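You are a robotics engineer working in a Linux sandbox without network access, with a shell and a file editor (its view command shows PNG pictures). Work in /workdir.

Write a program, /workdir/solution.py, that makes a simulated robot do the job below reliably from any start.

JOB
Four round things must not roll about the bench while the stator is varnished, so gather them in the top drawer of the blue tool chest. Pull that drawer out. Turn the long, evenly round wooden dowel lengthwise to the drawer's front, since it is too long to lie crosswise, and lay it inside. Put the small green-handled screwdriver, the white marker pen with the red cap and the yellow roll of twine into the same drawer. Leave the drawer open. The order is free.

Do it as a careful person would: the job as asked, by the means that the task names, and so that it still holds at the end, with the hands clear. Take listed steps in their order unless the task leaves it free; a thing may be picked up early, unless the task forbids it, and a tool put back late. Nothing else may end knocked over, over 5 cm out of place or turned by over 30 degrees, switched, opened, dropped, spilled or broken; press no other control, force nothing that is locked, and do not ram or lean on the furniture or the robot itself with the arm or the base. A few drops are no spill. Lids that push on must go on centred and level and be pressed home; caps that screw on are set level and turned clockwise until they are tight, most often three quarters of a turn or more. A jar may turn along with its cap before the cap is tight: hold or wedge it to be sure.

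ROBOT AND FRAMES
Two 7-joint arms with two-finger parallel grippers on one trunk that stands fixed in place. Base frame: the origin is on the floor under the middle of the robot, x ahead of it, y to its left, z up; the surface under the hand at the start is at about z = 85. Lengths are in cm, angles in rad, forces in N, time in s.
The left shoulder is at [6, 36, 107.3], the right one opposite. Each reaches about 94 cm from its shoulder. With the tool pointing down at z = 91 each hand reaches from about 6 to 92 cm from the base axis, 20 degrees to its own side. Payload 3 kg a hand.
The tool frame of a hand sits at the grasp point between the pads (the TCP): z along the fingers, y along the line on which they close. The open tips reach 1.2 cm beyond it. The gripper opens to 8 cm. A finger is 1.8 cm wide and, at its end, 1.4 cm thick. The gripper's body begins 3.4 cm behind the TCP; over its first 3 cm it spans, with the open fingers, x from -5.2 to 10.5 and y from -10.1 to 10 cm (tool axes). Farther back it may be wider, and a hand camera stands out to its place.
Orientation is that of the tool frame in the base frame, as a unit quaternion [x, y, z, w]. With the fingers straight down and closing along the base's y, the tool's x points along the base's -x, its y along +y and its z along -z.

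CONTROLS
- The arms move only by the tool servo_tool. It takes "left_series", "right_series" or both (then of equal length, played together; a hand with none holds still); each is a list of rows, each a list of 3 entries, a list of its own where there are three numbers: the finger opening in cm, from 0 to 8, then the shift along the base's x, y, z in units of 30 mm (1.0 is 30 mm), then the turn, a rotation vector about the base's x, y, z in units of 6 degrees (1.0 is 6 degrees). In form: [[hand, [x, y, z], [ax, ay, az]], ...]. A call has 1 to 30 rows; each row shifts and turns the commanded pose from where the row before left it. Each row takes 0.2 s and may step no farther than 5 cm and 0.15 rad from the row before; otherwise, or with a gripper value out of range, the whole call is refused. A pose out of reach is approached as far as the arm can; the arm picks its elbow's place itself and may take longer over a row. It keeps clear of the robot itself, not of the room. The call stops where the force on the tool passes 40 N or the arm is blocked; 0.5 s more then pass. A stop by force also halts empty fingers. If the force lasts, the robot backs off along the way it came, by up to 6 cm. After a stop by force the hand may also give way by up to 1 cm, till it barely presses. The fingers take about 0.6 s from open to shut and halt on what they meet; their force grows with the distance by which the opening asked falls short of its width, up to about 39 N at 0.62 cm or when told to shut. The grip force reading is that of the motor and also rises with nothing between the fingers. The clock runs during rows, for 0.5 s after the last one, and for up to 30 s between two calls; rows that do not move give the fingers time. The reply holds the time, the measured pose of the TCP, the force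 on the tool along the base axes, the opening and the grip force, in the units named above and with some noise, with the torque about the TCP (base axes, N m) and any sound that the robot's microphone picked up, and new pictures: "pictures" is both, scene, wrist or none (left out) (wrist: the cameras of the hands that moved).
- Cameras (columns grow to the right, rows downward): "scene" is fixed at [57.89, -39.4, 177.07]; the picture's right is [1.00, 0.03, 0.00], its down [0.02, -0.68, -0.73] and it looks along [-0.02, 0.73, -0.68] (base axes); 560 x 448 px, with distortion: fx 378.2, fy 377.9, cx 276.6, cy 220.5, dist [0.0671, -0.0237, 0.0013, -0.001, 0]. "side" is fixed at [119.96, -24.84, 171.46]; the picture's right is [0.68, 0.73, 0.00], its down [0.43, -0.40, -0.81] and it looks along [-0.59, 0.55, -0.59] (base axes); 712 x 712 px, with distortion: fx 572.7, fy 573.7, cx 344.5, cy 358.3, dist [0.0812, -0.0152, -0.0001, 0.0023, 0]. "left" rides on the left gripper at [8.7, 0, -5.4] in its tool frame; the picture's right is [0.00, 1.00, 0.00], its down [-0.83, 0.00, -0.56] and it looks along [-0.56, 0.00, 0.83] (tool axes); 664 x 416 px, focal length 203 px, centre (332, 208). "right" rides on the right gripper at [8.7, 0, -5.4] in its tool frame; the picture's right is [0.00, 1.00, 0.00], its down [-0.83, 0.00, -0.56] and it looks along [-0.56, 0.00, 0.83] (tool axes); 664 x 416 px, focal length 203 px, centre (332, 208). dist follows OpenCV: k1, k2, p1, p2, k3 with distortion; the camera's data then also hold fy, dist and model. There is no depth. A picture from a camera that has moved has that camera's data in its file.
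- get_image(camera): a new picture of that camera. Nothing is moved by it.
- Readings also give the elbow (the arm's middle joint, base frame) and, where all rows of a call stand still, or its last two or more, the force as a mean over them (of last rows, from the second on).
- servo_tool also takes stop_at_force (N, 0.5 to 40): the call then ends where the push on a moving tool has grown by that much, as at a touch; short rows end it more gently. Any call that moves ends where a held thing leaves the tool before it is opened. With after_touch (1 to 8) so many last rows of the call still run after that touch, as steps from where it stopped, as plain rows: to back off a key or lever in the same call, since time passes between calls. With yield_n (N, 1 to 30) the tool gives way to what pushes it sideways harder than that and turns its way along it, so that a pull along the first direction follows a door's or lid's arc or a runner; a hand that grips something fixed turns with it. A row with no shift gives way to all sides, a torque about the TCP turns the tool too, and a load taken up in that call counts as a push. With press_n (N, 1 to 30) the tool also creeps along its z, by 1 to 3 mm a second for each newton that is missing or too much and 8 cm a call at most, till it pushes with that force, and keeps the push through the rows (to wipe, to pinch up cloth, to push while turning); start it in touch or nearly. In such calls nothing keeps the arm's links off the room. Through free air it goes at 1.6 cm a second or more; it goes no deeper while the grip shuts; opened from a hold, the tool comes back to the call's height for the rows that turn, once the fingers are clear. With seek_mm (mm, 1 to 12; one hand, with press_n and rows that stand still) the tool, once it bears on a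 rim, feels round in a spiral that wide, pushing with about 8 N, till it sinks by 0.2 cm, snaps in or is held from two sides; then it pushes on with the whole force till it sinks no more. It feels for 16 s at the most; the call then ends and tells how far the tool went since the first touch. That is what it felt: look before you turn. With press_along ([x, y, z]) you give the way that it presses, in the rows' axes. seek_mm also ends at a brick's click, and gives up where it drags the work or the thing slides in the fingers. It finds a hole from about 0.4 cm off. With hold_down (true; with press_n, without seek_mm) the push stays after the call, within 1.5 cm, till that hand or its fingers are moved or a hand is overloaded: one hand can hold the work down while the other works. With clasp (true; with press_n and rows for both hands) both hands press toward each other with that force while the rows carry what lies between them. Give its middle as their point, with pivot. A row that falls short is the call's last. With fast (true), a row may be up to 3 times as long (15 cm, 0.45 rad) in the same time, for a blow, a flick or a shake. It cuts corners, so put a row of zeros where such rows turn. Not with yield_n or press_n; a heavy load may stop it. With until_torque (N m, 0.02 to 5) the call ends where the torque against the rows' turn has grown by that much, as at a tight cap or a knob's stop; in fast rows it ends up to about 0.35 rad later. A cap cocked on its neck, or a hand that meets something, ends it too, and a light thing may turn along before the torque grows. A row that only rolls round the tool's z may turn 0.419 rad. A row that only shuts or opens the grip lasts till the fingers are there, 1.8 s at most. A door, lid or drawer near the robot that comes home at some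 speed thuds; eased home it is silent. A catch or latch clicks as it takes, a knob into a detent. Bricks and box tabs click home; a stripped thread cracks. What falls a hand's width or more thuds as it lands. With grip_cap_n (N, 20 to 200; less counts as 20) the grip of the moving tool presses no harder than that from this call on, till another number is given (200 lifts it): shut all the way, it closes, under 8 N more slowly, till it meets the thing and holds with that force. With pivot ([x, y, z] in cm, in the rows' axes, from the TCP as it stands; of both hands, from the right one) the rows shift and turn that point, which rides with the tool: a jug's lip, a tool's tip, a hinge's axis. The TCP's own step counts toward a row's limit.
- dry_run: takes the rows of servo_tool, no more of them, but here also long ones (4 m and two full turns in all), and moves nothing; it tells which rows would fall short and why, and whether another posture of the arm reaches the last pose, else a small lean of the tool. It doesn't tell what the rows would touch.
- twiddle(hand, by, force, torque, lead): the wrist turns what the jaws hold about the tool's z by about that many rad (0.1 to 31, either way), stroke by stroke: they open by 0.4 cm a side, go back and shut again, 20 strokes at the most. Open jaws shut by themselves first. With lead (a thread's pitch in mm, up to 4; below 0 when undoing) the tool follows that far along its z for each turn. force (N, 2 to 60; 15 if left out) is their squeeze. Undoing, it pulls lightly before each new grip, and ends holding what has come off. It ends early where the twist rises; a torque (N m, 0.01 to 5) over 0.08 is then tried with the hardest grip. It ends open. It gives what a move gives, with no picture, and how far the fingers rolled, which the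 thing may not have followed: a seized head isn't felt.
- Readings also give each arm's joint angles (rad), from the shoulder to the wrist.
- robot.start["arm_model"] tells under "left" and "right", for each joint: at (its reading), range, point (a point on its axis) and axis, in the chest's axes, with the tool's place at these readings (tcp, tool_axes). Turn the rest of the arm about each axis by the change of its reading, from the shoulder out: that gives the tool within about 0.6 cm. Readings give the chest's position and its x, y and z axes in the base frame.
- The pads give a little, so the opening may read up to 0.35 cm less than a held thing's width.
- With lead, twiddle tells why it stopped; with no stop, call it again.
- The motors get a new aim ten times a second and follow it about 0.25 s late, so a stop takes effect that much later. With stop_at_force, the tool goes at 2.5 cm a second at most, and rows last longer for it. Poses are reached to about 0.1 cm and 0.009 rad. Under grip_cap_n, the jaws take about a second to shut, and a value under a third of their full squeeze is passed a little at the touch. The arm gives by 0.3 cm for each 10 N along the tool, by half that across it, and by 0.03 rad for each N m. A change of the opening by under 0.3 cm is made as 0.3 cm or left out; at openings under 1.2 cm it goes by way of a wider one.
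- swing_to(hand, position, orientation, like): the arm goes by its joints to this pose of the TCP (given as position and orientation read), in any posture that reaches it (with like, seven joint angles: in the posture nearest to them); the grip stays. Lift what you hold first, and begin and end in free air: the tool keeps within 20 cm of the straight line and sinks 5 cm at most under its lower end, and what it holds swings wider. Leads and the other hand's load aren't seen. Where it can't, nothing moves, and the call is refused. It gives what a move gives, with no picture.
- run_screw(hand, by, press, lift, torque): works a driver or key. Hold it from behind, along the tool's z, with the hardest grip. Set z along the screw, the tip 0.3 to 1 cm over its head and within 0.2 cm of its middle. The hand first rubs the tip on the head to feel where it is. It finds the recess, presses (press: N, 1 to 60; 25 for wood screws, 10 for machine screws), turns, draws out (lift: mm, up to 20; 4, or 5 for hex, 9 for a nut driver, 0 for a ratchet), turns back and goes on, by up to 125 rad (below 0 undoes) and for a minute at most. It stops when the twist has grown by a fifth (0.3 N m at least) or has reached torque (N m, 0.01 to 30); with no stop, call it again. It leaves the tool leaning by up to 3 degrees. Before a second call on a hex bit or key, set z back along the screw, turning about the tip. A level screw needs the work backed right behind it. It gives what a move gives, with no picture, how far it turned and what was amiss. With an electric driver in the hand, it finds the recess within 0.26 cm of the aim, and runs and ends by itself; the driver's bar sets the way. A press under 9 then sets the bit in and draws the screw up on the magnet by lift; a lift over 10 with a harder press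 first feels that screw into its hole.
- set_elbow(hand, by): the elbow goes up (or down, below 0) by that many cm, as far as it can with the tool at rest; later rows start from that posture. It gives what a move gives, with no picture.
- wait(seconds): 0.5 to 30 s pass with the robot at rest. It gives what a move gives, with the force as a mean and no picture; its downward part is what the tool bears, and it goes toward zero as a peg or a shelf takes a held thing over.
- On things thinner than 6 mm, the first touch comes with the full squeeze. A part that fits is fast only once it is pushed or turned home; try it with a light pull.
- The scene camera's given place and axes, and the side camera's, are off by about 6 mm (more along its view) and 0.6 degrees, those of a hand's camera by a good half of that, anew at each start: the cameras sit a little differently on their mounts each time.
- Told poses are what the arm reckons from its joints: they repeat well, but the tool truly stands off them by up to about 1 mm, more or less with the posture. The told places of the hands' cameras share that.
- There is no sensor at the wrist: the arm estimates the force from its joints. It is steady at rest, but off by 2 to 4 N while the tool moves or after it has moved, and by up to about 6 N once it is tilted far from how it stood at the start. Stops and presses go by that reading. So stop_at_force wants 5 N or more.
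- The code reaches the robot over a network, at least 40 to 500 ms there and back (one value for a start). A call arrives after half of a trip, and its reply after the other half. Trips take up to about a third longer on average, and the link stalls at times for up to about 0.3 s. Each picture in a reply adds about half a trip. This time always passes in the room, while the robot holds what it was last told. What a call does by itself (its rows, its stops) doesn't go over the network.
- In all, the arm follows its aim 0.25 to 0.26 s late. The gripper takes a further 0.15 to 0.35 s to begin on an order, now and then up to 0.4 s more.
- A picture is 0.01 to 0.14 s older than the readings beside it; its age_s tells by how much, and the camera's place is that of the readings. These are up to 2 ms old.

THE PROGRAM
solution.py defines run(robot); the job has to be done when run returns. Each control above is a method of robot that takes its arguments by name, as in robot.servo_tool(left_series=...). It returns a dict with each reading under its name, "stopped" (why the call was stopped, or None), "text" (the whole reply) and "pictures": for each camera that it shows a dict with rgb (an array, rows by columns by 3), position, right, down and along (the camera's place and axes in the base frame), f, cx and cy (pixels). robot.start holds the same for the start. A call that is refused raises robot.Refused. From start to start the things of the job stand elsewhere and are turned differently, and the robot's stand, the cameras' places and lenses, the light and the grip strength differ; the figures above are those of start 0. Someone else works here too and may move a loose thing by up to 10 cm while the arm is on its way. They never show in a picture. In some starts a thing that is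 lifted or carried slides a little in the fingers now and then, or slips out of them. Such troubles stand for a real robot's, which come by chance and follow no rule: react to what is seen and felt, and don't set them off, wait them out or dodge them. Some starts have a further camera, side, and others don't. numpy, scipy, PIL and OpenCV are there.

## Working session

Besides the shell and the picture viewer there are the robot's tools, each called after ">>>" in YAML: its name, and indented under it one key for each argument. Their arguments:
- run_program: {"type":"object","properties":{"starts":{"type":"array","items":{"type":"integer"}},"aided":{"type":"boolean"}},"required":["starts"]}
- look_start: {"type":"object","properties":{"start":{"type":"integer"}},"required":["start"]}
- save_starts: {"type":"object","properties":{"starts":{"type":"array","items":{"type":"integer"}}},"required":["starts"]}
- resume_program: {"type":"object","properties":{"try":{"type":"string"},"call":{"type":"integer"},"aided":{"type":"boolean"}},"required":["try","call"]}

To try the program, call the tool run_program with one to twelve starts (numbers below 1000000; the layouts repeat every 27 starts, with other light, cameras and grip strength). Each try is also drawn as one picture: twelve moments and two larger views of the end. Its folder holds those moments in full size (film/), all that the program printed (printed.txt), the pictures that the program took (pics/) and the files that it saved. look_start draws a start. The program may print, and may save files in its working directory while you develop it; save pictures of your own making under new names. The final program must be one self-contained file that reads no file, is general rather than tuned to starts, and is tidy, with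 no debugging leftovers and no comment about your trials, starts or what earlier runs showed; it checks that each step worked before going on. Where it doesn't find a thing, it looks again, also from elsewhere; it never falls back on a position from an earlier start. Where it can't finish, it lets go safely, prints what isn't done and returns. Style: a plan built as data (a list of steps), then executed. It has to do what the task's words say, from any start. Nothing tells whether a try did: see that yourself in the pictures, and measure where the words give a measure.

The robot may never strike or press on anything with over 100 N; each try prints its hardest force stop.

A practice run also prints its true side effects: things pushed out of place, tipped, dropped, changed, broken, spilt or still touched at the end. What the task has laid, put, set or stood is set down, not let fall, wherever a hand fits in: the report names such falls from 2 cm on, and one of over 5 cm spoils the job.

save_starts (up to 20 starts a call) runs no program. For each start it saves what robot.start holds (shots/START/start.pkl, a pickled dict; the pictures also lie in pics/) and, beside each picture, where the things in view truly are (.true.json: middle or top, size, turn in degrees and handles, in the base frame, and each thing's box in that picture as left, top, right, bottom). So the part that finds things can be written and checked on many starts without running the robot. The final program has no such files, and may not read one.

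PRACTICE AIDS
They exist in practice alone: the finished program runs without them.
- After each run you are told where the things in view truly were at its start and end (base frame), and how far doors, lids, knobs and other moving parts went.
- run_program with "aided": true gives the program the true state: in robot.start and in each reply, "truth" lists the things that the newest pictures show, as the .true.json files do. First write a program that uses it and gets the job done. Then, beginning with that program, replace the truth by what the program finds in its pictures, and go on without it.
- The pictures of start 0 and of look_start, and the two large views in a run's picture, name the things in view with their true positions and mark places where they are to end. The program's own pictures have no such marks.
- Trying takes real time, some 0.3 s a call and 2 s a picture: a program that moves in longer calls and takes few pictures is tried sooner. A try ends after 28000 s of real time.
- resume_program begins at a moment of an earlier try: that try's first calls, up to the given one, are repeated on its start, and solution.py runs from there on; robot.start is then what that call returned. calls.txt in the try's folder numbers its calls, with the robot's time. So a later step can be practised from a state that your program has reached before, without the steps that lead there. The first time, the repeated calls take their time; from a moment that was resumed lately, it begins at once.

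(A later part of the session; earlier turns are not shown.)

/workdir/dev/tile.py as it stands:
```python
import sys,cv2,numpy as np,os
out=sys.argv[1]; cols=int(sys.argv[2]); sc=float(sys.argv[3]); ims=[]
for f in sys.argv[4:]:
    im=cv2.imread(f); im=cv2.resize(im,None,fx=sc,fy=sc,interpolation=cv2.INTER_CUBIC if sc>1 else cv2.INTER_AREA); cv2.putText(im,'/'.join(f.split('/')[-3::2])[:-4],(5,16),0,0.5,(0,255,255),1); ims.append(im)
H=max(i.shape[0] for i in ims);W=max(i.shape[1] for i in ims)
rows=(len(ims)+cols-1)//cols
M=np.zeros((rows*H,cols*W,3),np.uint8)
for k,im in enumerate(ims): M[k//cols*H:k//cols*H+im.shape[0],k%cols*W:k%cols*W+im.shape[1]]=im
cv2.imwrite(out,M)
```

>>> run_program:
  starts: [4,7,13,21,24,49,74,101]
  aided: true

```text
start 4: the program ran to its end; ended at 46 s after 23 calls; force stops 0; side effects: none; picture: runs/005_start4/film.png
truly, at the start (base frame, cm): top tool chest drawer middle [74.9, 73.2, 108.0], slid to 0.0 (shut 0.0, open 17.5); wooden dowel middle [63.3, 36.5, 86.3], turned 58.0 degrees; small screwdriver middle [49.2, 14.8, 86.1], turned 49.0 degrees; marker pen middle [42.1, 34.2, 85.9], turned 68.0 degrees; lacing twine roll middle [66.9, 31.9, 87.7], turned -116.0 degrees; varnish tin middle [49.9, 0.6, 91.5], turned -90.0 degrees
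truly, at the end (base frame, cm): top tool chest drawer middle [74.9, 73.2, 108.0], slid to 0.0 (shut 0.0, open 17.5); wooden dowel middle [63.3, 36.5, 86.3], turned 58.0 degrees; small screwdriver middle [49.2, 14.8, 86.1], turned 49.0 degrees; marker pen middle [42.1, 34.2, 85.9], turned 68.0 degrees; lacing twine roll middle [66.9, 31.9, 87.7], turned -116.0 degrees; steel rule middle [82.6, 31.4, 85.1], turned -58.0 degrees; sleeving offcut middle [51.0, 42.6, 85.1], turned -77.0 degrees; slot insulation sheet middle [52.9, 51.5, 85.0], its own corners [[37.2, 56.0, 85.0], [38.9, 43.0, 85.1], [68.7, 47.0, 85.0], [66.9, 59.9, 85.0]], 100% lying open; sleeving offcut middle [45.5, 47.9, 85.3], turned 152.0 degrees; diagonal pliers handle middle [65.2, 1.1, 85.7], turned to 0.0 degrees (shut 0.0, open 32.0); varnish tin lid middle [85.0, 6.0, 85.7], turned -90.0 degrees; varnish tin middle [49.9, 0.6, 91.5], turned -90.0 degrees; diagonal pliers middle [66.1, -1.4, 85.7], turned 0.0 degrees; second tool chest drawer middle [74.9, 73.2, 102.4], slid to 0.0 (shut 0.0, open 17.5); third tool chest drawer middle [74.9, 73.2, 96.8], slid to 0.0 (shut 0.0, open 17.5); bottom tool chest drawer middle [74.7, 73.0, 90.2], slid to 0.0 (shut 0.0, open 17.5)
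truly, parts that move: top tool chest drawer slides from 0 (shut) to 175 (open) mm: 0 at the start, 0 to 0 on the way, 0 at the end; varnish brush bristles turns from -40 (shut) to 40 (open) degrees: 0.1 at the start, 0.1 to 0.1 on the way, 0.1 at the end; diagonal pliers handle turns from 0 (shut) to 32 (open) degrees: 0 at the start, 0 to 0 on the way, 0 at the end; second tool chest drawer slides from 0 (shut) to 175 (open) mm: 0 at the start, 0 to 0 on the way, 0 at the end; third tool chest drawer slides from 0 (shut) to 175 (open) mm: 0 at the start, 0 to 0 on the way, 0 at the end; bottom tool chest drawer slides from 0 (shut) to 175 (open) mm: 0 at the start, 0 to 0 on the way, 0 at the end
park t 4.6 p [ 20.08 -57.99 138.13] z [ 0.  0. -1.] F [ 0.7 -1.3  1. ] gap 8.01 0.0 q [ 0.67 -1.14 -0.45  1.81 -0.58  2.33  0.04] stop None
sv 0.1 t 8.6 p [ 35.84 -21.7  123.68] z [ 0.  0. -1.] F [ 0.  -0.3 -0.3] gap 8.01 0.1 q [ 0.5   0.44  0.84  1.19 -0.32  1.65  0.83] stop None
sv 0.2 t 9.9 p [ 43.13 -11.61 122.97] z [-0.09  0.   -1.  ] F [-0.5 -0.6 -0.6] gap 8.01 0.0 q [ 0.25  0.26  0.76  1.4  -0.1   1.61  0.91] stop None
sv 0.1 t 11.3 p [ 36.35  -4.91 121.46] z [-0.23  0.11 -0.97] F [-0.8 -0.2 -1. ] gap 8.01 0.1 q [ 0.12 -0.01  0.76  1.67  0.12  1.71  0.44] stop None
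sv 0.0 t 12.7 p [ 46.65   4.97 122.18] z [-0.17  0.   -0.99] F [ 0.8 -1.2 -0.5] gap 8.01 0.1 q [-0.02 -0.07  0.61  1.73  0.13  1.62  0.58] stop None
sv 0.0 t 13.9 p [ 39.4   12.54 120.45] z [-0.41  0.1  -0.91] F [3.  0.6 0.4] gap 8.01 0.2 q [-0.03 -0.23  0.5   1.91  0.2   1.86  0.2 ] stop None
sv 0.1 t 15.5 p [ 50.39  23.03 122.13] z [-0.18 -0.04 -0.98] F [-1.6 -0.5  1.5] gap 8.01 0.1 q [-0.23 -0.22  0.42  1.88  0.16  1.63  0.44] stop None
sv 0.0 t 16.7 p [ 44.58  31.49 120.45] z [-0.42 -0.04 -0.91] F [ 2.1  0.6 -0.3] gap 8.01 0.1 q [-0.26 -0.26  0.29  1.96  0.12  1.87  0.1 ] stop None
sv 0.1 t 18.5 p [ 53.37  41.42 122.21] z [-0.12 -0.12 -0.99] F [ 2.2 -0.9 -0.1] gap 8.01 0.1 q [-0.4  -0.18  0.22  1.85  0.14  1.6   0.6 ] stop None
sv 0.2 t 20.6 p [ 45.05  53.05 123.54] z [-0.  0. -1.] F [ 0.  -0.6 -1.1] gap 8.01 0.1 q [-0.57 -0.42  0.13  2.08  0.05  1.48  0.76] stop None
c t 23.2 p [ 61.47  51.39 121.27] z [ 0.  0. -1.] F [ 0.5  0.7 -1.3] gap 8.01 0.1 q [-0.48  0.04  0.22  1.65 -0.01  1.44  0.77] stop None
wooden dowel t 28.8 p [ 63.31  36.46 101.11] z [ 0.  0. -1.] F [ 0.4 -1.4 -0.1] gap 8.01 0.0 q [-0.32  0.14  0.32  2.05 -0.06  0.95  0.03] stop None
small screwdriver t 34.7 p [ 49.25  14.77 101.03] z [-0. -0. -1.] F [ 1.2 -0.8 -1.1] gap 8.01 0.1 q [-0.16 -0.14  0.61  2.38  0.11  0.89  0.37] stop None
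marker pen t 40.2 p [ 42.12  34.18 101.11] z [ 0. -0. -1.] F [ 0.8  0.2 -1.3] gap 8.01 0.1 q [-0.24 -0.52  0.29  2.73  0.19  0.92 -0.09] stop None
lacing twine roll t 46.3 p [ 66.9   31.93 101.78] z [ 0.    0.01 -1.  ] F [ 1.4 -0.3 -1.6] gap 8.01 0.1 q [-0.21  0.25  0.29  1.9  -0.09  1.01  0.13] stop None

start 7: the program ran to its end; ended at 54 s after 23 calls; force stops 0; side effects: none; picture: runs/005_start7/film.png
truly, at the start (base frame, cm): top tool chest drawer middle [69.9, 68.2, 108.0], slid to 0.0 (shut 0.0, open 17.5); wooden dowel middle [58.3, 31.5, 86.3], turned 58.0 degrees; small screwdriver middle [54.1, 9.4, 86.1], turned 92.0 degrees; marker pen middle [38.4, 13.7, 85.9], turned 109.0 degrees; lacing twine roll middle [61.9, 26.9, 87.7], turned -116.0 degrees
truly, at the end (base frame, cm): top tool chest drawer middle [69.9, 68.2, 108.0], slid to 0.0 (shut 0.0, open 17.5); wooden dowel middle [58.3, 31.5, 86.3], turned 58.0 degrees; small screwdriver middle [54.1, 9.4, 86.1], turned 92.0 degrees; marker pen middle [38.4, 13.7, 85.9], turned 109.0 degrees; lacing twine roll middle [61.9, 26.9, 87.7], turned -116.0 degrees; steel rule middle [77.6, 26.4, 85.1], turned -58.0 degrees; sleeving offcut middle [46.0, 37.6, 85.1], turned -77.0 degrees; slot insulation sheet middle [47.9, 46.5, 85.0], its own corners [[32.2, 51.0, 85.0], [33.9, 38.0, 85.1], [63.7, 42.0, 85.0], [61.9, 54.9, 85.0]], 100% lying open; sleeving offcut middle [40.5, 42.9, 85.3], turned 152.0 degrees; diagonal pliers handle middle [60.2, -3.9, 85.7], turned to 0.0 degrees (shut 0.0, open 32.0); varnish tin lid middle [80.0, 1.0, 85.7], turned -90.0 degrees; varnish tin middle [44.9, -4.4, 91.5], turned -90.0 degrees; diagonal pliers middle [61.1, -6.3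, 85.7], turned 0.0 degrees; second tool chest drawer middle [69.9, 68.2, 102.4], slid to 0.0 (shut 0.0, open 17.5); third tool chest drawer middle [69.9, 68.2, 96.8], slid to 0.0 (shut 0.0, open 17.5); bottom tool chest drawer middle [69.7, 68.0, 90.2], slid to 0.0 (shut 0.0, open 17.5)
truly, parts that move: top tool chest drawer slides from 0 (shut) to 175 (open) mm: 0 at the start, 0 to 0 on the way, 0 at the end; varnish brush bristles turns from -40 (shut) to 40 (open) degrees: 0.1 at the start, 0.1 to 0.1 on the way, 0.1 at the end; diagonal pliers handle turns from 0 (shut) to 32 (open) degrees: 0 at the start, 0 to 0 on the way, 0 at the end; second tool chest drawer slides from 0 (shut) to 175 (open) mm: 0 at the start, 0 to 0 on the way, 0 at the end; third tool chest drawer slides from 0 (shut) to 175 (open) mm: 0 at the start, 0 to 0 on the way, 0 at the end; bottom tool chest drawer slides from 0 (shut) to 175 (open) mm: 0 at the start, 0 to 0 on the way, 0 at the end
park t 4.3 p [ 19.96 -57.95 138.  ] z [ 0.  0. -1.] F [1.6 0.5 0.2] gap 8.0 0.1 q [ 0.8  -1.2  -0.43  1.8  -0.62  2.4   0.15] stop None
sv 0.3 t 8.6 p [ 35.64 -21.67 123.65] z [ 0.  0. -1.] F [-0.9  0.1 -0.5] gap 8.0 0.2 q [ 0.54  0.42  0.79  1.19 -0.3   1.65  0.82] stop None
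sv 0.1 t 10.3 p [ 43.28 -11.66 122.79] z [-0.09  0.   -1.  ] F [-1.5 -0.9  0.1] gap 8.0 0.1 q [ 0.29  0.25  0.7   1.4  -0.09  1.6   0.9 ] stop None
sv 0.0 t 12.0 p [ 36.39  -4.98 121.52] z [-0.23  0.11 -0.97] F [-1.1  0.8 -0.1] gap 8.0 0.0 q [ 0.18 -0.01  0.7   1.67  0.12  1.71  0.45] stop None
sv 0.1 t 14.6 p [ 46.58   4.89 122.19] z [-0.18  0.   -0.98] F [-0.6  0.3  0. ] gap 8.0 0.1 q [ 0.04 -0.07  0.55  1.73  0.13  1.62  0.58] stop None
sv 0.1 t 16.4 p [ 39.36  12.55 120.4 ] z [-0.41  0.11 -0.91] F [-0.6  1.6  1.4] gap 8.0 0.0 q [ 0.03 -0.22  0.46  1.9   0.19  1.87  0.22] stop None
sv 0.1 t 18.4 p [ 50.41  22.92 122.15] z [-0.17 -0.04 -0.98] F [-1.5  0.5  0.6] gap 8.0 0.1 q [-0.13 -0.22  0.33  1.88  0.14  1.62  0.45] stop None
sv 0.0 t 20.1 p [ 44.55  31.48 120.46] z [-0.42 -0.04 -0.91] F [-1.4 -0.2  1.4] gap 8.0 0.1 q [-0.16 -0.26  0.21  1.96  0.11  1.87  0.12] stop None
sv 0.0 t 22.3 p [ 53.43  41.41 122.19] z [-0.13 -0.12 -0.98] F [-1.3 -0.3 -0.6] gap 8.0 0.0 q [-0.3  -0.17  0.13  1.84  0.12  1.61  0.61] stop None
sv 0.0 t 24.0 p [ 44.97  53.18 123.6 ] z [ 0. -0. -1.] F [ 0.5 -0.1 -1.3] gap 8.0 0.0 q [-0.5  -0.42  0.07  2.08  0.03  1.48  0.78] stop None
c t 26.8 p [ 56.59  46.49 121.27] z [ 0.  0. -1.] F [-1.3 -0.7  0. ] gap 8.0 0.0 q [-0.4  -0.15  0.18  1.87  0.03  1.41  0.8 ] stop None
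wooden dowel t 33.5 p [ 58.33  31.49 100.95] z [ 0.  0. -1.] F [-1.2  0.2  0.1] gap 8.0 0.1 q [-0.19  0.    0.27  2.23 -0.01  0.9   0.09] stop None
small screwdriver t 40.3 p [ 54.11   9.38 101.05] z [-0. -0. -1.] F [-0.4  0.5  0. ] gap 8.0 0.0 q [ 0.04  0.08  0.47  2.14 -0.04  0.93  0.53] stop None
marker pen t 46.5 p [ 38.38  13.65 101.09] z [-0. -0. -1.] F [-0.2  0.2  1.5] gap 8.0 0.0 q [ 0.06 -0.45  0.54  2.63  0.29  0.92  0.38] stop None
lacing twine roll t 54.0 p [ 61.9   26.87 101.72] z [-0.    0.01 -1.  ] F [-0.7  1.4  0.4] gap 8.0 0.0 q [-0.12  0.12  0.29  2.07 -0.04  0.96  0.2 ] stop None

start 13: the program ran to its end; ended at 51 s after 23 calls; force stops 0; side effects: none; picture: runs/005_start13/film.png
truly, at the start (base frame, cm): top tool chest drawer middle [69.9, 73.2, 108.0], slid to 0.0 (shut 0.0, open 17.5); wooden dowel middle [58.3, 36.5, 86.3], turned 58.0 degrees; small screwdriver middle [39.7, 17.8, 86.1], turned -45.0 degrees; marker pen middle [34.0, 34.0, 85.9], turned -102.0 degrees; lacing twine roll middle [61.9, 31.9, 87.7], turned -116.0 degrees; varnish tin middle [44.9, 0.6, 91.5], turned -90.0 degrees
truly, at the end (base frame, cm): top tool chest drawer middle [69.9, 73.2, 108.0], slid to 0.0 (shut 0.0, open 17.5); wooden dowel middle [58.3, 36.5, 86.3], turned 58.0 degrees; small screwdriver middle [39.7, 17.8, 86.1], turned -45.0 degrees; marker pen middle [34.0, 34.0, 85.9], turned -102.0 degrees; lacing twine roll middle [61.9, 31.9, 87.7], turned -116.0 degrees; steel rule middle [77.6, 31.4, 85.1], turned -58.0 degrees; sleeving offcut middle [46.0, 42.6, 85.1], turned -77.0 degrees; slot insulation sheet middle [47.9, 51.5, 85.0], its own corners [[32.2, 56.0, 85.0], [33.9, 43.0, 85.1], [63.7, 47.0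, 85.0], [61.9, 59.9, 85.0]], 100% lying open; sleeving offcut middle [40.5, 47.9, 85.3], turned 152.0 degrees; diagonal pliers handle middle [60.2, 1.1, 85.7], turned to 0.0 degrees (shut 0.0, open 32.0); varnish tin lid middle [80.0, 6.0, 85.7], turned -90.0 degrees; varnish tin middle [44.9, 0.6, 91.5], turned -90.0 degrees; diagonal pliers middle [61.1, -1.3, 85.7], turned 0.0 degrees; second tool chest drawer middle [69.9, 73.2, 102.4], slid to 0.0 (shut 0.0, open 17.5); third tool chest drawer middle [69.9, 73.2, 96.8], slid to 0.0 (shut 0.0, open 17.5); bottom tool chest drawer middle [69.7, 73.0, 90.2], slid to 0.0 (shut 0.0, open 17.5)
truly, parts that move: top tool chest drawer slides from 0 (shut) to 175 (open) mm: 0 at the start, 0 to 0 on the way, 0 at the end; varnish brush bristles turns from -40 (shut) to 40 (open) degrees: 0.1 at the start, 0.1 to 0.1 on the way, 0.1 at the end; diagonal pliers handle turns from 0 (shut) to 32 (open) degrees: 0 at the start, 0 to 0 on the way, 0 at the end; second tool chest drawer slides from 0 (shut) to 175 (open) mm: 0 at the start, 0 to 0 on the way, 0 at the end; third tool chest drawer slides from 0 (shut) to 175 (open) mm: 0 at the start, 0 to 0 on the way, 0 at the end; bottom tool chest drawer slides from 0 (shut) to 175 (open) mm: 0 at the start, 0 to 0 on the way, 0 at the end
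park t 4.4 p [ 20.04 -57.87 138.12] z [ 0.  0. -1.] F [-0.7 -1.4  0.6] gap 8.0 0.1 q [ 0.6  -1.11 -0.46  1.82 -0.56  2.3  -0.01] stop None
sv 0.1 t 8.6 p [ 35.81 -21.72 123.71] z [ 0.  0. -1.] F [-0.6 -0.5  0.3] gap 8.0 0.1 q [ 0.49  0.45  0.87  1.17 -0.34  1.66  0.84] stop None
sv 0.1 t 10.2 p [ 43.17 -11.77 122.78] z [-0.09  0.   -1.  ] F [-0.4  0.   1. ] gap 8.0 0.1 q [ 0.22  0.26  0.8   1.4  -0.12  1.6   0.92] stop None
sv 0.1 t 11.7 p [ 36.36  -4.88 121.49] z [-0.23  0.1  -0.97] F [ 1.6 -0.2 -0.3] gap 8.0 0.0 q [ 0.08 -0.01  0.8   1.67  0.12  1.71  0.45] stop None
sv 0.1 t 13.3 p [ 46.65   4.93 122.23] z [-0.18  0.   -0.98] F [-1.2 -0.7  0.3] gap 8.0 0.1 q [-0.06 -0.07  0.64  1.72  0.14  1.63  0.57] stop None
sv 0.1 t 14.8 p [ 39.43  12.62 120.36] z [-0.41  0.1  -0.91] F [ 2.1 -0.7 -1.4] gap 8.0 0.1 q [-0.14 -0.25  0.6   1.91  0.22  1.87  0.17] stop None
sv 0.1 t 16.7 p [ 50.4   22.92 122.22] z [-0.18 -0.04 -0.98] F [ 0.8 -0.5 -0.5] gap 8.0 0.0 q [-0.29 -0.23  0.47  1.88  0.18  1.64  0.42] stop None
sv 0.1 t 18.2 p [ 44.53  31.49 120.41] z [-0.42 -0.03 -0.91] F [ 0.7 -0.6 -1.7] gap 8.0 0.2 q [-0.32 -0.27  0.34  1.96  0.13  1.87  0.09] stop None
sv 0.0 t 20.3 p [ 53.37  41.42 122.19] z [-0.12 -0.13 -0.98] F [-0.5 -0.5 -0.9] gap 8.0 0.0 q [-0.46 -0.18  0.27  1.85  0.15  1.61  0.58] stop None
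sv 0.2 t 22.7 p [ 45.1   53.18 123.48] z [-0.01  0.   -1.  ] F [-1.2 -0.2  0.8] gap 8.0 0.0 q [-0.64 -0.42  0.18  2.07  0.07  1.48  0.74] stop None
c t 25.1 p [ 56.5   51.33 121.3 ] z [ 0.01  0.   -1.  ] F [-0.1 -0.1 -0.5] gap 8.0 0.0 q [-0.57 -0.12  0.26  1.84  0.03  1.41  0.72] stop None
wooden dowel t 31.4 p [ 58.28  36.46 100.96] z [-0.  0. -1.] F [-0.1 -0.6 -0.2] gap 8.0 0.1 q [-0.34  0.    0.33  2.24 -0.    0.91 -0.01] stop None
small screwdriver t 37.9 p [ 39.71  17.74 101.04] z [ 0.  0. -1.] F [-1.2  0.1 -0.8] gap 8.0 0.1 q [-0.17 -0.53  0.67  2.66  0.39  0.95  0.19] stop None
marker pen t 43.8 p [ 33.95  33.97 100.95] z [ 0.  0. -1.] F [ 0.2  0.4 -0.1] gap 8.0 0.1 q [-0.18 -0.85  0.27  2.95  0.24  1.04 -0.12] stop None
lacing twine roll t 50.5 p [ 61.9   31.83 101.66] z [-0.  0. -1.] F [-0.2  0.4  0.4] gap 8.0 0.1 q [-0.24  0.1   0.32  2.09 -0.04  0.96  0.1 ] stop None

start 21: the program ran to its end; ended at 49 s after 23 calls; force stops 0; side effects: none; picture: runs/005_start21/film.png
truly, at the start (base frame, cm): top tool chest drawer middle [84.9, 58.2, 108.0], slid to 0.0 (shut 0.0, open 17.5); wooden dowel middle [73.2, 21.5, 86.3], turned 58.0 degrees; small screwdriver middle [58.7, -3.3, 86.1], turned 154.0 degrees; marker pen middle [56.7, 10.8, 85.9], turned 75.0 degrees; lacing twine roll middle [76.9, 16.9, 87.7], turned -116.0 degrees
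truly, at the end (base frame, cm): top tool chest drawer middle [84.9, 58.2, 108.0], slid to 0.0 (shut 0.0, open 17.5); wooden dowel middle [73.2, 21.5, 86.3], turned 58.0 degrees; small screwdriver middle [58.7, -3.3, 86.1], turned 154.0 degrees; marker pen middle [56.7, 10.8, 85.9], turned 75.0 degrees; lacing twine roll middle [76.9, 16.9, 87.7], turned -116.0 degrees; steel rule middle [92.6, 16.4, 85.1], turned -58.0 degrees; sleeving offcut middle [61.0, 27.6, 85.1], turned -77.0 degrees; slot insulation sheet middle [62.9, 36.5, 85.0], its own corners [[47.2, 41.0, 85.0], [48.9, 28.0, 85.1], [78.7, 32.0, 85.0], [76.9, 44.9, 85.0]], 100% lying open; sleeving offcut middle [55.5, 32.9, 85.3], turned 152.0 degrees; diagonal pliers handle middle [75.2, -13.9, 85.7], turned to 0.0 degrees (shut 0.0, open 32.0); varnish tin lid middle [95.0, -9.0, 85.7], turned -90.0 degrees; varnish tin middle [59.9, -14.4, 91.5], turned -90.0 degrees; diagonal pliers middle [76.1, -16.4, 85.7], turned 0.0 degrees; second tool chest drawer middle [84.9, 58.2, 102.4], slid to 0.0 (shut 0.0, open 17.5); third tool chest drawer middle [84.9, 58.2, 96.8], slid to 0.0 (shut 0.0, open 17.5); bottom tool chest drawer middle [84.7, 58.0, 90.2], slid to 0.0 (shut 0.0, open 17.5)
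truly, parts that move: top tool chest drawer slides from 0 (shut) to 175 (open) mm: 0 at the start, 0 to 0 on the way, 0 at the end; second tool chest drawer slides from 0 (shut) to 175 (open) mm: 0 at the start, 0 to 0 on the way, 0 at the end; third tool chest drawer slides from 0 (shut) to 175 (open) mm: 0 at the start, 0 to 0 on the way, 0 at the end; black steel box lid turns from 0 (shut) to 110 (open) degrees: -0 at the start, -0 to -0 on the way, -0 at the end; bottom tool chest drawer slides from 0 (shut) to 175 (open) mm: 0 at the start, 0 to 0 on the way, 0 at the end; diagonal pliers handle turns from 0 (shut) to 32 (open) degrees: 0 at the start, 0 to 0 on the way, 0 at the end
park t 3.5 p [ 19.97 -57.95 137.88] z [ 0.  0. -1.] F [ 1.2 -0.4  0.3] gap 7.99 0.2 q [ 0.35 -1.02 -0.46  1.86 -0.47  2.19 -0.2 ] stop None
sv 0.1 t 7.3 p [ 35.85 -21.63 123.49] z [-0.01  0.   -1.  ] F [-1.6  0.6  0.3] gap 7.99 0.0 q [ 0.56  0.42  0.75  1.19 -0.28  1.64  0.8 ] stop None
sv 0.1 t 8.8 p [ 43.16 -11.76 122.91] z [-0.08  0.   -1.  ] F [-1.3  0.4  0. ] gap 7.99 0.1 q [ 0.33  0.24  0.66  1.4  -0.08  1.6   0.89] stop None
sv 0.0 t 10.1 p [ 36.33  -4.98 121.5 ] z [-0.23  0.11 -0.97] F [-1.   0.6 -0.2] gap 7.99 0.0 q [ 0.22 -0.01  0.66  1.67  0.11  1.71  0.45] stop None
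sv 0.1 t 11.8 p [ 46.67   5.04 122.21] z [-0.18  0.   -0.98] F [-2.2  0.7  1.8] gap 7.99 0.0 q [ 0.08 -0.07  0.51  1.72  0.13  1.62  0.58] stop None
sv 0.1 t 13.1 p [ 39.39  12.47 120.43] z [-0.41  0.1  -0.91] F [-0.4  1.6  2.8] gap 7.99 0.0 q [ 0.07 -0.22  0.42  1.91  0.19  1.86  0.22] stop None
sv 0.1 t 14.8 p [ 50.48  22.94 122.2 ] z [-0.17 -0.04 -0.98] F [-0.5  0.6  1.7] gap 7.99 0.0 q [-0.08 -0.21  0.29  1.88  0.13  1.63  0.46] stop None
sv 0.1 t 16.1 p [ 44.48  31.59 120.42] z [-0.42 -0.05 -0.91] F [-0.6  1.3  2.1] gap 7.99 0.0 q [-0.12 -0.26  0.17  1.96  0.11  1.87  0.13] stop None
sv 0.1 t 18.0 p [ 53.45  41.3  122.15] z [-0.13 -0.12 -0.98] F [-1.6  1.1  0.6] gap 7.99 0.0 q [-0.26 -0.17  0.1   1.84  0.11  1.61  0.61] stop None
sv 0.1 t 19.5 p [ 44.93  53.18 123.67] z [ 0.  0. -1.] F [-1.5 -0.6  0.7] gap 7.99 0.1 q [-0.45 -0.42  0.03  2.08  0.01  1.48  0.8 ] stop None
c t 23.1 p [ 71.64  36.37 121.24] z [-0.    0.01 -1.  ] F [-0.4  0.7  0.5] gap 7.99 0.1 q [-0.2   0.35  0.26  1.24 -0.09  1.56  1.07] stop None
wooden dowel t 29.1 p [ 73.18  21.48 101.03] z [-0. -0. -1.] F [-0.8  2.   1.5] gap 7.99 0.0 q [-0.14  0.52  0.43  1.55 -0.23  1.13  0.34] stop None
small screwdriver t 35.7 p [ 58.6   -3.28 101.  ] z [ 0.  0. -1.] F [-1.   1.7  1.2] gap 7.99 0.0 q [ 0.18  0.43  0.54  1.7  -0.25  1.07  0.79] stop None
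marker pen t 42.0 p [ 56.72  10.81 101.02] z [-0. -0. -1.] F [-1.3  1.2  1. ] gap 7.99 0.1 q [-0.02  0.14  0.49  2.08 -0.08  0.94  0.51] stop None
lacing twine roll t 49.2 p [ 76.82  16.93 101.73] z [-0.  0. -1.] F [-1.   0.4  0.1] gap 7.99 0.2 q [-0.01  0.68  0.4   1.26 -0.26  1.25  0.39] stop None

start 24: the program ran to its end; ended at 50 s after 23 calls; force stops 0; side effects: none; picture: runs/005_start24/film.png
truly, at the start (base frame, cm): top tool chest drawer middle [84.9, 58.2, 108.0], slid to 0.0 (shut 0.0, open 17.5); wooden dowel middle [73.2, 21.5, 86.3], turned 58.0 degrees; small screwdriver middle [47.5, -20.4, 86.1], turned 96.0 degrees; marker pen middle [52.2, 5.9, 85.9], turned -24.0 degrees; lacing twine roll middle [76.9, 16.9, 87.7], turned -116.0 degrees
truly, at the end (base frame, cm): top tool chest drawer middle [84.9, 58.2, 108.0], slid to 0.0 (shut 0.0, open 17.5); wooden dowel middle [73.2, 21.5, 86.3], turned 58.0 degrees; small screwdriver middle [47.5, -20.4, 86.1], turned 96.0 degrees; marker pen middle [52.2, 5.9, 85.9], turned -24.0 degrees; lacing twine roll middle [76.9, 16.9, 87.7], turned -116.0 degrees; steel rule middle [92.6, 16.4, 85.1], turned -58.0 degrees; sleeving offcut middle [61.0, 27.6, 85.1], turned -77.0 degrees; slot insulation sheet middle [62.9, 36.5, 85.0], its own corners [[47.2, 41.0, 85.0], [48.9, 28.0, 85.1], [78.7, 32.0, 85.0], [76.9, 44.9, 85.0]], 100% lying open; sleeving offcut middle [55.5, 32.9, 85.3], turned 152.0 degrees; diagonal pliers handle middle [75.2, -13.9, 85.7], turned to 0.0 degrees (shut 0.0, open 32.0); varnish tin lid middle [95.0, -9.0, 85.7], turned -90.0 degrees; varnish tin middle [59.9, -14.4, 91.5], turned -90.0 degrees; diagonal pliers middle [76.1, -16.4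, 85.7], turned 0.0 degrees; second tool chest drawer middle [84.9, 58.2, 102.4], slid to 0.0 (shut 0.0, open 17.5); third tool chest drawer middle [84.9, 58.2, 96.8], slid to 0.0 (shut 0.0, open 17.5); bottom tool chest drawer middle [84.7, 58.0, 90.2], slid to 0.0 (shut 0.0, open 17.5)
truly, parts that move: top tool chest drawer slides from 0 (shut) to 175 (open) mm: 0 at the start, 0 to 0 on the way, 0 at the end; second tool chest drawer slides from 0 (shut) to 175 (open) mm: 0 at the start, 0 to 0 on the way, 0 at the end; third tool chest drawer slides from 0 (shut) to 175 (open) mm: 0 at the start, 0 to 0 on the way, 0 at the end; black steel box lid turns from 0 (shut) to 110 (open) degrees: -0 at the start, -0 to -0 on the way, -0 at the end; bottom tool chest drawer slides from 0 (shut) to 175 (open) mm: 0 at the start, 0 to 0 on the way, 0 at the end; diagonal pliers handle turns from 0 (shut) to 32 (open) degrees: 0 at the start, 0 to 0 on the way, 0 at the end; varnish brush bristles turns from -40 (shut) to 40 (open) degrees: 0.1 at the start, 0.1 to 0.1 on the way, 0.1 at the end
park t 4.1 p [ 20.1  -57.95 138.12] z [ 0.  0. -1.] F [-0.8  1.   1.1] gap 7.99 0.0 q [ 0.4  -1.03 -0.46  1.84 -0.49  2.21 -0.16] stop None
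sv 0.1 t 8.1 p [ 35.92 -21.66 123.67] z [ 0. -0. -1.] F [-0.8  1.  -0.2] gap 7.99 0.1 q [ 0.57  0.41  0.72  1.19 -0.27  1.64  0.8 ] stop None
sv 0.1 t 9.8 p [ 43.14 -11.65 122.86] z [-0.09  0.01 -1.  ] F [ 0.9  0.3 -1.3] gap 7.99 0.0 q [ 0.35  0.24  0.63  1.4  -0.07  1.61  0.89] stop None
sv 0.0 t 11.2 p [ 36.36  -4.93 121.51] z [-0.24  0.1  -0.97] F [ 0.8 -1.3  0. ] gap 7.99 0.1 q [ 0.25 -0.01  0.63  1.67  0.12  1.71  0.44] stop None
sv 0.1 t 12.8 p [ 46.7    4.94 122.18] z [-0.17  0.01 -0.98] F [ 0.7 -0.1 -0.7] gap 7.99 0.1 q [ 0.11 -0.07  0.48  1.72  0.12  1.62  0.6 ] stop None
sv 0.1 t 14.2 p [ 39.36  12.61 120.5 ] z [-0.41  0.11 -0.91] F [ 0.  -1.   2.3] gap 7.99 0.0 q [ 0.1  -0.22  0.39  1.91  0.18  1.86  0.21] stop None
sv 0.0 t 16.2 p [ 50.39  22.95 122.15] z [-0.17 -0.04 -0.98] F [ 0.9 -0.3  0. ] gap 7.99 0.0 q [-0.06 -0.21  0.27  1.88  0.13  1.63  0.47] stop None
sv 0.0 t 17.8 p [ 44.59  31.5  120.44] z [-0.42 -0.04 -0.91] F [-0.4 -0.5 -1.6] gap 7.99 0.0 q [-0.09 -0.26  0.15  1.96  0.1   1.86  0.13] stop None
sv 0.0 t 19.8 p [ 53.41  41.4  122.14] z [-0.13 -0.13 -0.98] F [ 0.2 -0.2 -0.2] gap 7.99 0.0 q [-0.24 -0.17  0.07  1.85  0.12  1.61  0.61] stop None
sv 0.1 t 21.4 p [ 44.89  53.18 123.6 ] z [-0.  0. -1.] F [ 0.9 -1.2 -0.4] gap 7.99 0.1 q [-0.43 -0.42  0.01  2.08  0.    1.48  0.8 ] stop None
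c t 24.4 p [ 71.63  36.24 121.16] z [-0.    0.01 -1.  ] F [ 0.6  0.2 -0.1] gap 7.99 0.1 q [-0.18  0.35  0.24  1.25 -0.09  1.56  1.07] stop None
wooden dowel t 29.9 p [ 73.23  21.44 100.98] z [-0. -0. -1.] F [ 0.3 -0.1 -0.6] gap 7.99 0.0 q [-0.12  0.52  0.41  1.55 -0.22  1.12  0.33] stop None
small screwdriver t 37.3 p [ 47.49 -20.38 109.97] z [-0.  0. -1.] F [0.2 0.1 0.8] gap 7.99 0.1 q [ 0.51  0.55  0.59  1.31 -0.3   1.37  1.09] stop None
marker pen t 43.1 p [ 52.2    5.92 100.98] z [-0.  0. -1.] F [0.2 0.5 1. ] gap 7.99 0.0 q [ 0.14  0.09  0.45  2.13 -0.05  0.93  0.61] stop None
lacing twine roll t 50.1 p [ 76.91  16.87 101.83] z [-0.  0. -1.] F [-0.1 -0.8  0.6] gap 7.99 0.2 q [ 0.    0.68  0.38  1.25 -0.25  1.25  0.38] stop None

start 49: the program ran to its end; ended at 44 s after 23 calls; force stops 0; side effects: none; picture: runs/005_start49/film.png
truly, at the start (base frame, cm): top tool chest drawer middle [74.9, 68.2, 108.0], slid to 0.0 (shut 0.0, open 17.5); wooden dowel middle [63.3, 31.5, 86.3], turned 58.0 degrees; small screwdriver middle [44.3, 22.0, 86.1], turned 102.0 degrees; marker pen middle [62.5, 14.3, 85.9], turned -26.0 degrees; lacing twine roll middle [66.9, 26.9, 87.7], turned -116.0 degrees
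truly, at the end (base frame, cm): top tool chest drawer middle [74.9, 68.2, 108.0], slid to 0.0 (shut 0.0, open 17.5); wooden dowel middle [63.3, 31.5, 86.3], turned 58.0 degrees; small screwdriver middle [44.3, 22.0, 86.1], turned 102.0 degrees; marker pen middle [62.5, 14.3, 85.9], turned -26.0 degrees; lacing twine roll middle [66.9, 26.9, 87.7], turned -116.0 degrees; steel rule middle [82.6, 26.4, 85.1], turned -58.0 degrees; sleeving offcut middle [51.0, 37.6, 85.1], turned -77.0 degrees; slot insulation sheet middle [52.9, 46.5, 85.0], its own corners [[37.2, 51.0, 85.0], [38.9, 38.0, 85.1], [68.7, 42.0, 85.0], [66.9, 54.9, 85.0]], 100% lying open; sleeving offcut middle [45.5, 42.9, 85.3], turned 152.0 degrees; diagonal pliers handle middle [65.2, -3.9, 85.7], turned to 0.0 degrees (shut 0.0, open 32.0); varnish tin lid middle [85.0, 1.0, 85.7], turned -90.0 degrees; varnish tin middle [49.9, -4.4, 91.5], turned -90.0 degrees; diagonal pliers middle [66.1, -6.4, 85.7], turned 0.0 degrees; second tool chest drawer middle [74.9, 68.2, 102.4], slid to 0.0 (shut 0.0, open 17.5); third tool chest drawer middle [74.9, 68.2, 96.8], slid to 0.0 (shut 0.0, open 17.5); bottom tool chest drawer middle [74.7, 68.0, 90.2], slid to 0.0 (shut 0.0, open 17.5)
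truly, parts that move: top tool chest drawer slides from 0 (shut) to 175 (open) mm: 0 at the start, 0 to 0 on the way, 0 at the end; varnish brush bristles turns from -40 (shut) to 40 (open) degrees: 0.1 at the start, 0.1 to 0.1 on the way, 0.1 at the end; diagonal pliers handle turns from 0 (shut) to 32 (open) degrees: 0 at the start, 0 to 0 on the way, 0 at the end; second tool chest drawer slides from 0 (shut) to 175 (open) mm: 0 at the start, 0 to 0 on the way, 0 at the end; third tool chest drawer slides from 0 (shut) to 175 (open) mm: 0 at the start, 0 to 0 on the way, 0 at the end; bottom tool chest drawer slides from 0 (shut) to 175 (open) mm: 0 at the start, 0 to 0 on the way, 0 at the end
park t 3.6 p [ 19.88 -58.04 137.95] z [-0.    0.01 -1.  ] F [-0.7 -0.4 -0.9] gap 8.01 0.1 q [ 0.78 -1.19 -0.44  1.8  -0.61  2.39  0.13] stop None
sv 0.1 t 7.5 p [ 35.86 -21.61 123.65] z [ 0.  0. -1.] F [-1.  -0.9  1.9] gap 8.01 0.0 q [ 0.55  0.42  0.77  1.19 -0.29  1.64  0.81] stop None
sv 0.1 t 9.1 p [ 43.24 -11.78 122.8 ] z [-0.09  0.   -1.  ] F [-1.4  0.1 -0.1] gap 8.01 0.1 q [ 0.31  0.25  0.69  1.4  -0.09  1.6   0.89] stop None
sv 0.1 t 10.4 p [ 36.27  -4.96 121.6 ] z [-0.23  0.1  -0.97] F [-1.4  0.3  0. ] gap 8.01 0.2 q [ 0.2  -0.01  0.68  1.67  0.12  1.71  0.45] stop None
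sv 0.1 t 11.9 p [ 46.67   5.03 122.11] z [-0.18 -0.   -0.98] F [-1.  -1.4  0.8] gap 8.01 0.0 q [ 0.06 -0.07  0.53  1.73  0.13  1.62  0.58] stop None
sv 0.0 t 13.3 p [ 39.41  12.55 120.41] z [-0.41  0.11 -0.91] F [-0.6  0.5  0.5] gap 8.01 0.1 q [ 0.05 -0.22  0.44  1.9   0.18  1.86  0.21] stop None
sv 0.0 t 15.0 p [ 50.36  22.98 122.2 ] z [-0.17 -0.04 -0.98] F [-0.6  0.9 -0.1] gap 8.01 0.1 q [-0.11 -0.22  0.31  1.88  0.14  1.62  0.45] stop None
sv 0.1 t 16.3 p [ 44.52  31.41 120.42] z [-0.42 -0.04 -0.91] F [-1.8 -0.5  0. ] gap 8.01 0.0 q [-0.14 -0.26  0.19  1.96  0.11  1.87  0.13] stop None
sv 0.1 t 18.2 p [ 53.51  41.43 122.15] z [-0.13 -0.12 -0.98] F [-1.7 -1.5  0.2] gap 8.01 0.1 q [-0.28 -0.16  0.11  1.84  0.12  1.61  0.61] stop None
sv 0.0 t 19.8 p [ 44.94  53.2  123.61] z [ 0.  0. -1.] F [-2.2  0.5  0.2] gap 8.01 0.0 q [-0.49 -0.42  0.06  2.08  0.02  1.48  0.78] stop None
c t 21.9 p [ 61.6   46.26 121.21] z [ 0.    0.01 -1.  ] F [-2.3 -0.1  0.2] gap 8.01 0.1 q [-0.37  0.01  0.19  1.7  -0.01  1.44  0.85] stop None
wooden dowel t 27.1 p [ 63.31  31.44 101.04] z [-0.01  0.   -1.  ] F [-3.  -0.4  1. ] gap 8.01 0.0 q [-0.21  0.15  0.3   2.04 -0.05  0.96  0.11] stop None
small screwdriver t 33.0 p [ 44.33  22.04 100.99] z [-0.  0. -1.] F [-2.9  0.5  0.1] gap 8.01 0.1 q [-0.11 -0.38  0.45  2.6   0.21  0.9   0.19] stop None
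marker pen t 38.7 p [ 62.45  14.37 101.01] z [-0.  0. -1.] F [-1.  -1.7 -1. ] gap 8.01 0.1 q [-0.09  0.26  0.48  1.93 -0.14  0.99  0.46] stop None
lacing twine roll t 44.1 p [ 66.92  26.85 101.75] z [-0. -0. -1.] F [-1.3 -1.   0.8] gap 8.01 0.0 q [-0.25  0.28  0.43  1.88 -0.13  1.02  0.23] stop None

start 74: the program ran to its end; ended at 58 s after 23 calls; force stops 0; side effects: none; picture: runs/005_start74/film.png
truly, at the start (base frame, cm): top tool chest drawer middle [69.8, 68.2, 108.0], slid to 0.0 (shut 0.0, open 17.5); wooden dowel middle [58.2, 31.5, 86.3], turned 58.0 degrees; small screwdriver middle [37.5, 21.7, 86.1], turned -116.0 degrees; marker pen middle [54.3, 12.7, 85.9], turned -60.0 degrees; lacing twine roll middle [61.9, 26.9, 87.7], turned -116.0 degrees; varnish tin middle [44.9, -4.3, 91.5], turned -90.0 degrees
truly, at the end (base frame, cm): top tool chest drawer middle [69.8, 68.2, 108.0], slid to 0.0 (shut 0.0, open 17.5); wooden dowel middle [58.2, 31.5, 86.3], turned 58.0 degrees; small screwdriver middle [37.5, 21.7, 86.1], turned -116.0 degrees; marker pen middle [54.3, 12.7, 85.9], turned -60.0 degrees; lacing twine roll middle [61.9, 26.9, 87.7], turned -116.0 degrees; steel rule middle [77.6, 26.4, 85.1], turned -58.0 degrees; sleeving offcut middle [45.9, 37.6, 85.1], turned -77.0 degrees; slot insulation sheet middle [47.9, 46.5, 85.0], its own corners [[32.2, 51.0, 85.0], [33.9, 38.0, 85.1], [63.7, 42.0, 85.0], [61.9, 55.0, 85.0]], 100% lying open; sleeving offcut middle [40.5, 42.9, 85.3], turned 152.0 degrees; diagonal pliers handle middle [60.2, -3.9, 85.7], turned to 0.0 degrees (shut 0.0, open 32.0); varnish tin lid middle [80.0, 1.0, 85.7], turned -90.0 degrees; varnish tin middle [44.9, -4.3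, 91.5], turned -90.0 degrees; diagonal pliers middle [61.1, -6.3, 85.7], turned 0.0 degrees; second tool chest drawer middle [69.8, 68.2, 102.4], slid to 0.0 (shut 0.0, open 17.5); third tool chest drawer middle [69.8, 68.2, 96.8], slid to 0.0 (shut 0.0, open 17.5); bottom tool chest drawer middle [69.7, 68.0, 90.2], slid to 0.0 (shut 0.0, open 17.5)
truly, parts that move: top tool chest drawer slides from 0 (shut) to 175 (open) mm: 0 at the start, 0 to 0 on the way, 0 at the end; varnish brush bristles turns from -40 (shut) to 40 (open) degrees: 0.1 at the start, 0.1 to 0.1 on the way, 0.1 at the end; diagonal pliers handle turns from 0 (shut) to 32 (open) degrees: 0 at the start, 0 to 0 on the way, 0 at the end; second tool chest drawer slides from 0 (shut) to 175 (open) mm: 0 at the start, 0 to 0 on the way, 0 at the end; third tool chest drawer slides from 0 (shut) to 175 (open) mm: 0 at the start, 0 to 0 on the way, 0 at the end; bottom tool chest drawer slides from 0 (shut) to 175 (open) mm: 0 at the start, 0 to 0 on the way, 0 at the end
park t 4.6 p [ 20.05 -57.95 138.07] z [-0.  0. -1.] F [-0.8 -0.8  0.7] gap 8.0 0.0 q [ 0.64 -1.13 -0.46  1.82 -0.57  2.32  0.02] stop None
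sv 0.1 t 9.7 p [ 35.88 -21.62 123.59] z [-0.  0. -1.] F [-1.2 -0.5 -1. ] gap 8.0 0.0 q [ 0.55  0.41  0.76  1.19 -0.28  1.64  0.8 ] stop None
sv 0.1 t 12.4 p [ 43.09 -11.82 122.81] z [-0.09  0.01 -1.  ] F [-1.5  1.9 -1.3] gap 8.0 0.0 q [ 0.32  0.24  0.67  1.4  -0.08  1.61  0.9 ] stop None
sv 0.1 t 14.2 p [ 36.41  -4.94 121.52] z [-0.23  0.11 -0.97] F [-2.4 -1.2  1.2] gap 8.0 0.0 q [ 0.21 -0.01  0.67  1.67  0.11  1.71  0.44] stop None
sv 0.1 t 16.4 p [ 46.65   5.07 122.18] z [-0.18  0.   -0.98] F [-1.2 -0.5 -1.2] gap 8.0 0.1 q [ 0.07 -0.07  0.52  1.73  0.13  1.62  0.58] stop None
sv 0.1 t 18.1 p [ 39.39  12.41 120.46] z [-0.4   0.1  -0.91] F [-2.8 -2.1  0. ] gap 8.0 0.1 q [ 0.06 -0.22  0.43  1.91  0.18  1.86  0.21] stop None
sv 0.1 t 20.3 p [ 50.37  23.05 122.15] z [-0.18 -0.04 -0.98] F [-3.3 -1.1 -0.6] gap 8.0 0.0 q [-0.09 -0.21  0.3   1.88  0.14  1.63  0.46] stop None
sv 0.0 t 22.3 p [ 44.57  31.49 120.4 ] z [-0.42 -0.04 -0.91] F [-1.1 -1.7  1.8] gap 8.0 0.1 q [-0.13 -0.26  0.18  1.96  0.1   1.86  0.13] stop None
sv 0.1 t 24.6 p [ 53.48  41.31 122.17] z [-0.12 -0.12 -0.98] F [-1.3  0.5 -1.7] gap 8.0 0.0 q [-0.27 -0.17  0.1   1.85  0.12  1.61  0.62] stop None
sv 0.2 t 26.6 p [ 44.83  53.26 123.69] z [ 0. -0. -1.] F [-0.6 -1.   0.8] gap 8.0 0.1 q [-0.47 -0.42  0.04  2.08  0.02  1.49  0.78] stop None
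c t 29.6 p [ 56.65  46.43 121.22] z [-0.  0. -1.] F [-0.9 -0.2 -1.6] gap 8.0 0.1 q [-0.37 -0.14  0.16  1.87  0.02  1.42  0.81] stop None
wooden dowel t 36.6 p [ 58.11  31.44 101.05] z [ 0. -0. -1.] F [-0.7  0.1  1. ] gap 8.0 0.1 q [-0.16 -0.    0.25  2.24  0.    0.91  0.09] stop None
small screwdriver t 43.8 p [ 37.51  21.65 100.96] z [-0. -0. -1.] F [ 0.3  1.3 -1.3] gap 8.0 0.1 q [-0.01 -0.61  0.45  2.77  0.31  0.95  0.18] stop None
marker pen t 50.7 p [ 54.3   12.69 100.98] z [-0. -0. -1.] F [-1.3  0.1  1.1] gap 8.0 0.1 q [-0.07  0.04  0.53  2.19 -0.02  0.91  0.46] stop None
lacing twine roll t 57.4 p [ 61.92  26.85 101.61] z [ 0.  0. -1.] F [-0.8  0.3 -0.6] gap 8.0 0.1 q [-0.16  0.12  0.33  2.07 -0.05  0.95  0.2 ] stop None

start 101: the program ran to its end; ended at 44 s after 23 calls; force stops 0; side effects: none; picture: runs/005_start101/film.png
truly, at the start (base frame, cm): top tool chest drawer middle [69.8, 68.2, 108.0], slid to 0.0 (shut 0.0, open 17.5); wooden dowel middle [58.2, 31.5, 86.3], turned 58.0 degrees; small screwdriver middle [37.5, 21.7, 86.1], turned -116.0 degrees; marker pen middle [54.3, 12.7, 85.9], turned -60.0 degrees; lacing twine roll middle [61.9, 26.9, 87.7], turned -116.0 degrees
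truly, at the end (base frame, cm): top tool chest drawer middle [69.8, 68.2, 108.0], slid to 0.0 (shut 0.0, open 17.5); wooden dowel middle [58.2, 31.5, 86.3], turned 58.0 degrees; small screwdriver middle [37.5, 21.7, 86.1], turned -116.0 degrees; marker pen middle [54.3, 12.7, 85.9], turned -60.0 degrees; lacing twine roll middle [61.9, 26.9, 87.7], turned -116.0 degrees; steel rule middle [77.6, 26.4, 85.1], turned -58.0 degrees; sleeving offcut middle [45.9, 37.6, 85.1], turned -77.0 degrees; slot insulation sheet middle [47.9, 46.5, 85.0], its own corners [[32.2, 51.0, 85.0], [33.9, 38.0, 85.1], [63.7, 42.0, 85.0], [61.9, 55.0, 85.0]], 100% lying open; sleeving offcut middle [40.5, 42.9, 85.3], turned 152.0 degrees; diagonal pliers handle middle [60.2, -3.9, 85.7], turned to 0.0 degrees (shut 0.0, open 32.0); varnish tin lid middle [80.0, 1.0, 85.7], turned -90.0 degrees; varnish tin middle [44.9, -4.3, 91.5], turned -90.0 degrees; diagonal pliers middle [61.1, -6.3, 85.7], turned 0.0 degrees; second tool chest drawer middle [69.8, 68.2, 102.4], slid to 0.0 (shut 0.0, open 17.5); third tool chest drawer middle [69.8, 68.2, 96.8], slid to 0.0 (shut 0.0, open 17.5); bottom tool chest drawer middle [69.7, 68.0, 90.2], slid to 0.0 (shut 0.0, open 17.5)
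truly, parts that move: top tool chest drawer slides from 0 (shut) to 175 (open) mm: 0 at the start, 0 to 0 on the way, 0 at the end; varnish brush bristles turns from -40 (shut) to 40 (open) degrees: 0.1 at the start, 0.1 to 0.1 on the way, 0.1 at the end; diagonal pliers handle turns from 0 (shut) to 32 (open) degrees: 0 at the start, 0 to 0 on the way, 0 at the end; second tool chest drawer slides from 0 (shut) to 175 (open) mm: 0 at the start, 0 to 0 on the way, 0 at the end; third tool chest drawer slides from 0 (shut) to 175 (open) mm: 0 at the start, 0 to 0 on the way, 0 at the end; bottom tool chest drawer slides from 0 (shut) to 175 (open) mm: 0 at the start, 0 to 0 on the way, 0 at the end
park t 4.2 p [ 20.01 -57.92 138.09] z [-0.  0. -1.] F [ 1.2 -1.5 -0.6] gap 8.0 0.1 q [ 0.59 -1.1  -0.46  1.82 -0.56  2.3  -0.02] stop None
sv 0.1 t 8.6 p [ 35.96 -21.68 123.59] z [ 0. -0. -1.] F [-1.6  0.3  0. ] gap 8.0 0.1 q [ 0.47  0.46  0.89  1.19 -0.35  1.65  0.84] stop None
sv 0.1 t 10.1 p [ 43.12 -11.77 122.91] z [-0.09  0.   -1.  ] F [-1.3 -1.1 -1.6] gap 8.0 0.0 q [ 0.16  0.28  0.88  1.39 -0.14  1.61  0.93] stop None
sv 0.1 t 11.3 p [ 36.42  -4.88 121.56] z [-0.23  0.11 -0.97] F [1.  0.2 0.1] gap 8.0 0.0 q [-0.01 -0.01  0.89  1.67  0.12  1.71  0.45] stop None
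sv 0.1 t 12.8 p [ 46.52   4.91 122.17] z [-0.18  0.   -0.98] F [-1.7 -0.3 -0.2] gap 8.0 0.2 q [-0.15 -0.08  0.73  1.72  0.15  1.63  0.58] stop None
sv 0.1 t 14.0 p [ 39.5   12.65 120.37] z [-0.41  0.11 -0.91] F [ 0.4 -1.  -0.2] gap 8.0 0.1 q [-0.14 -0.25  0.6   1.9   0.22  1.87  0.17] stop None
sv 0.1 t 15.7 p [ 50.4   22.9  122.17] z [-0.17 -0.04 -0.98] F [-0.6  0.   0.8] gap 8.0 0.1 q [-0.3  -0.24  0.48  1.88  0.18  1.63  0.42] stop None
sv 0.2 t 16.9 p [ 44.45  31.48 120.51] z [-0.42 -0.04 -0.91] F [-0.5 -0.3 -1.3] gap 8.0 0.1 q [-0.38 -0.27  0.39  1.96  0.14  1.88  0.07] stop None
sv 0.1 t 18.8 p [ 53.47  41.33 122.09] z [-0.13 -0.12 -0.98] F [ 0.7 -0.3 -0.9] gap 8.0 0.1 q [-0.51 -0.17  0.32  1.84  0.15  1.61  0.58] stop None
sv 0.1 t 20.2 p [ 44.91  53.21 123.71] z [ 0.01 -0.   -1.  ] F [ 0.1 -0.5 -0.2] gap 8.0 0.1 q [-0.68 -0.43  0.2   2.08  0.09  1.48  0.72] stop None
c t 21.9 p [ 56.75  46.26 121.21] z [-0.    0.01 -1.  ] F [-0.1  0.  -0.2] gap 8.0 0.0 q [-0.58 -0.15  0.35  1.87  0.04  1.42  0.79] stop None
wooden dowel t 26.9 p [ 58.23  31.51 101.04] z [-0.  0. -1.] F [-0.8  0.1  0.2] gap 8.0 0.0 q [-0.34  0.    0.43  2.23 -0.    0.91  0.09] stop None
small screwdriver t 32.9 p [ 37.55  21.71 101.03] z [-0.01  0.   -1.  ] F [-1.1 -1.1  0. ] gap 8.0 0.2 q [-0.17 -0.66  0.61  2.76  0.43  1.    0.08] stop None
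marker pen t 38.5 p [ 54.25  12.68 100.91] z [ 0. -0. -1.] F [-0.7  0.1 -0.5] gap 8.0 0.1 q [-0.28  0.04  0.73  2.2  -0.04  0.91  0.47] stop None
lacing twine roll t 43.9 p [ 61.92  26.87 101.61] z [-0. -0. -1.] F [ 0.4 -0.2  0.6] gap 8.0 0.1 q [-0.41  0.14  0.59  2.07 -0.09  0.96  0.23] stop None
```

```bash
ls /workdir/runs
```

```text
003_start0
004_start0
005_start101
005_start13
005_start21
005_start24
005_start4
005_start49
005_start7
005_start74
```

```bash
cd /workdir; ls runs/005_start4/pics | grep left.png | tr '\n' ' '; P=runs/005_start24/pics; F=($(ls $P/*left.png)); python3 dev/tile.py view/a.png 3 0.9 ${F[1]} ${F[3]} ${F[5]} ${F[7]} ${F[9]} ${F[10]} ${F[11]} ${F[12]} ${F[13]}
```

```text
000_left.png 002_left.png 004_left.png 005_left.png 006_left.png 007_left.png 009_left.png 010_left.png 011_left.png 012_left.png 014_left.png 018_left.png 022_left.png 026_left.png 030_left.png 
```

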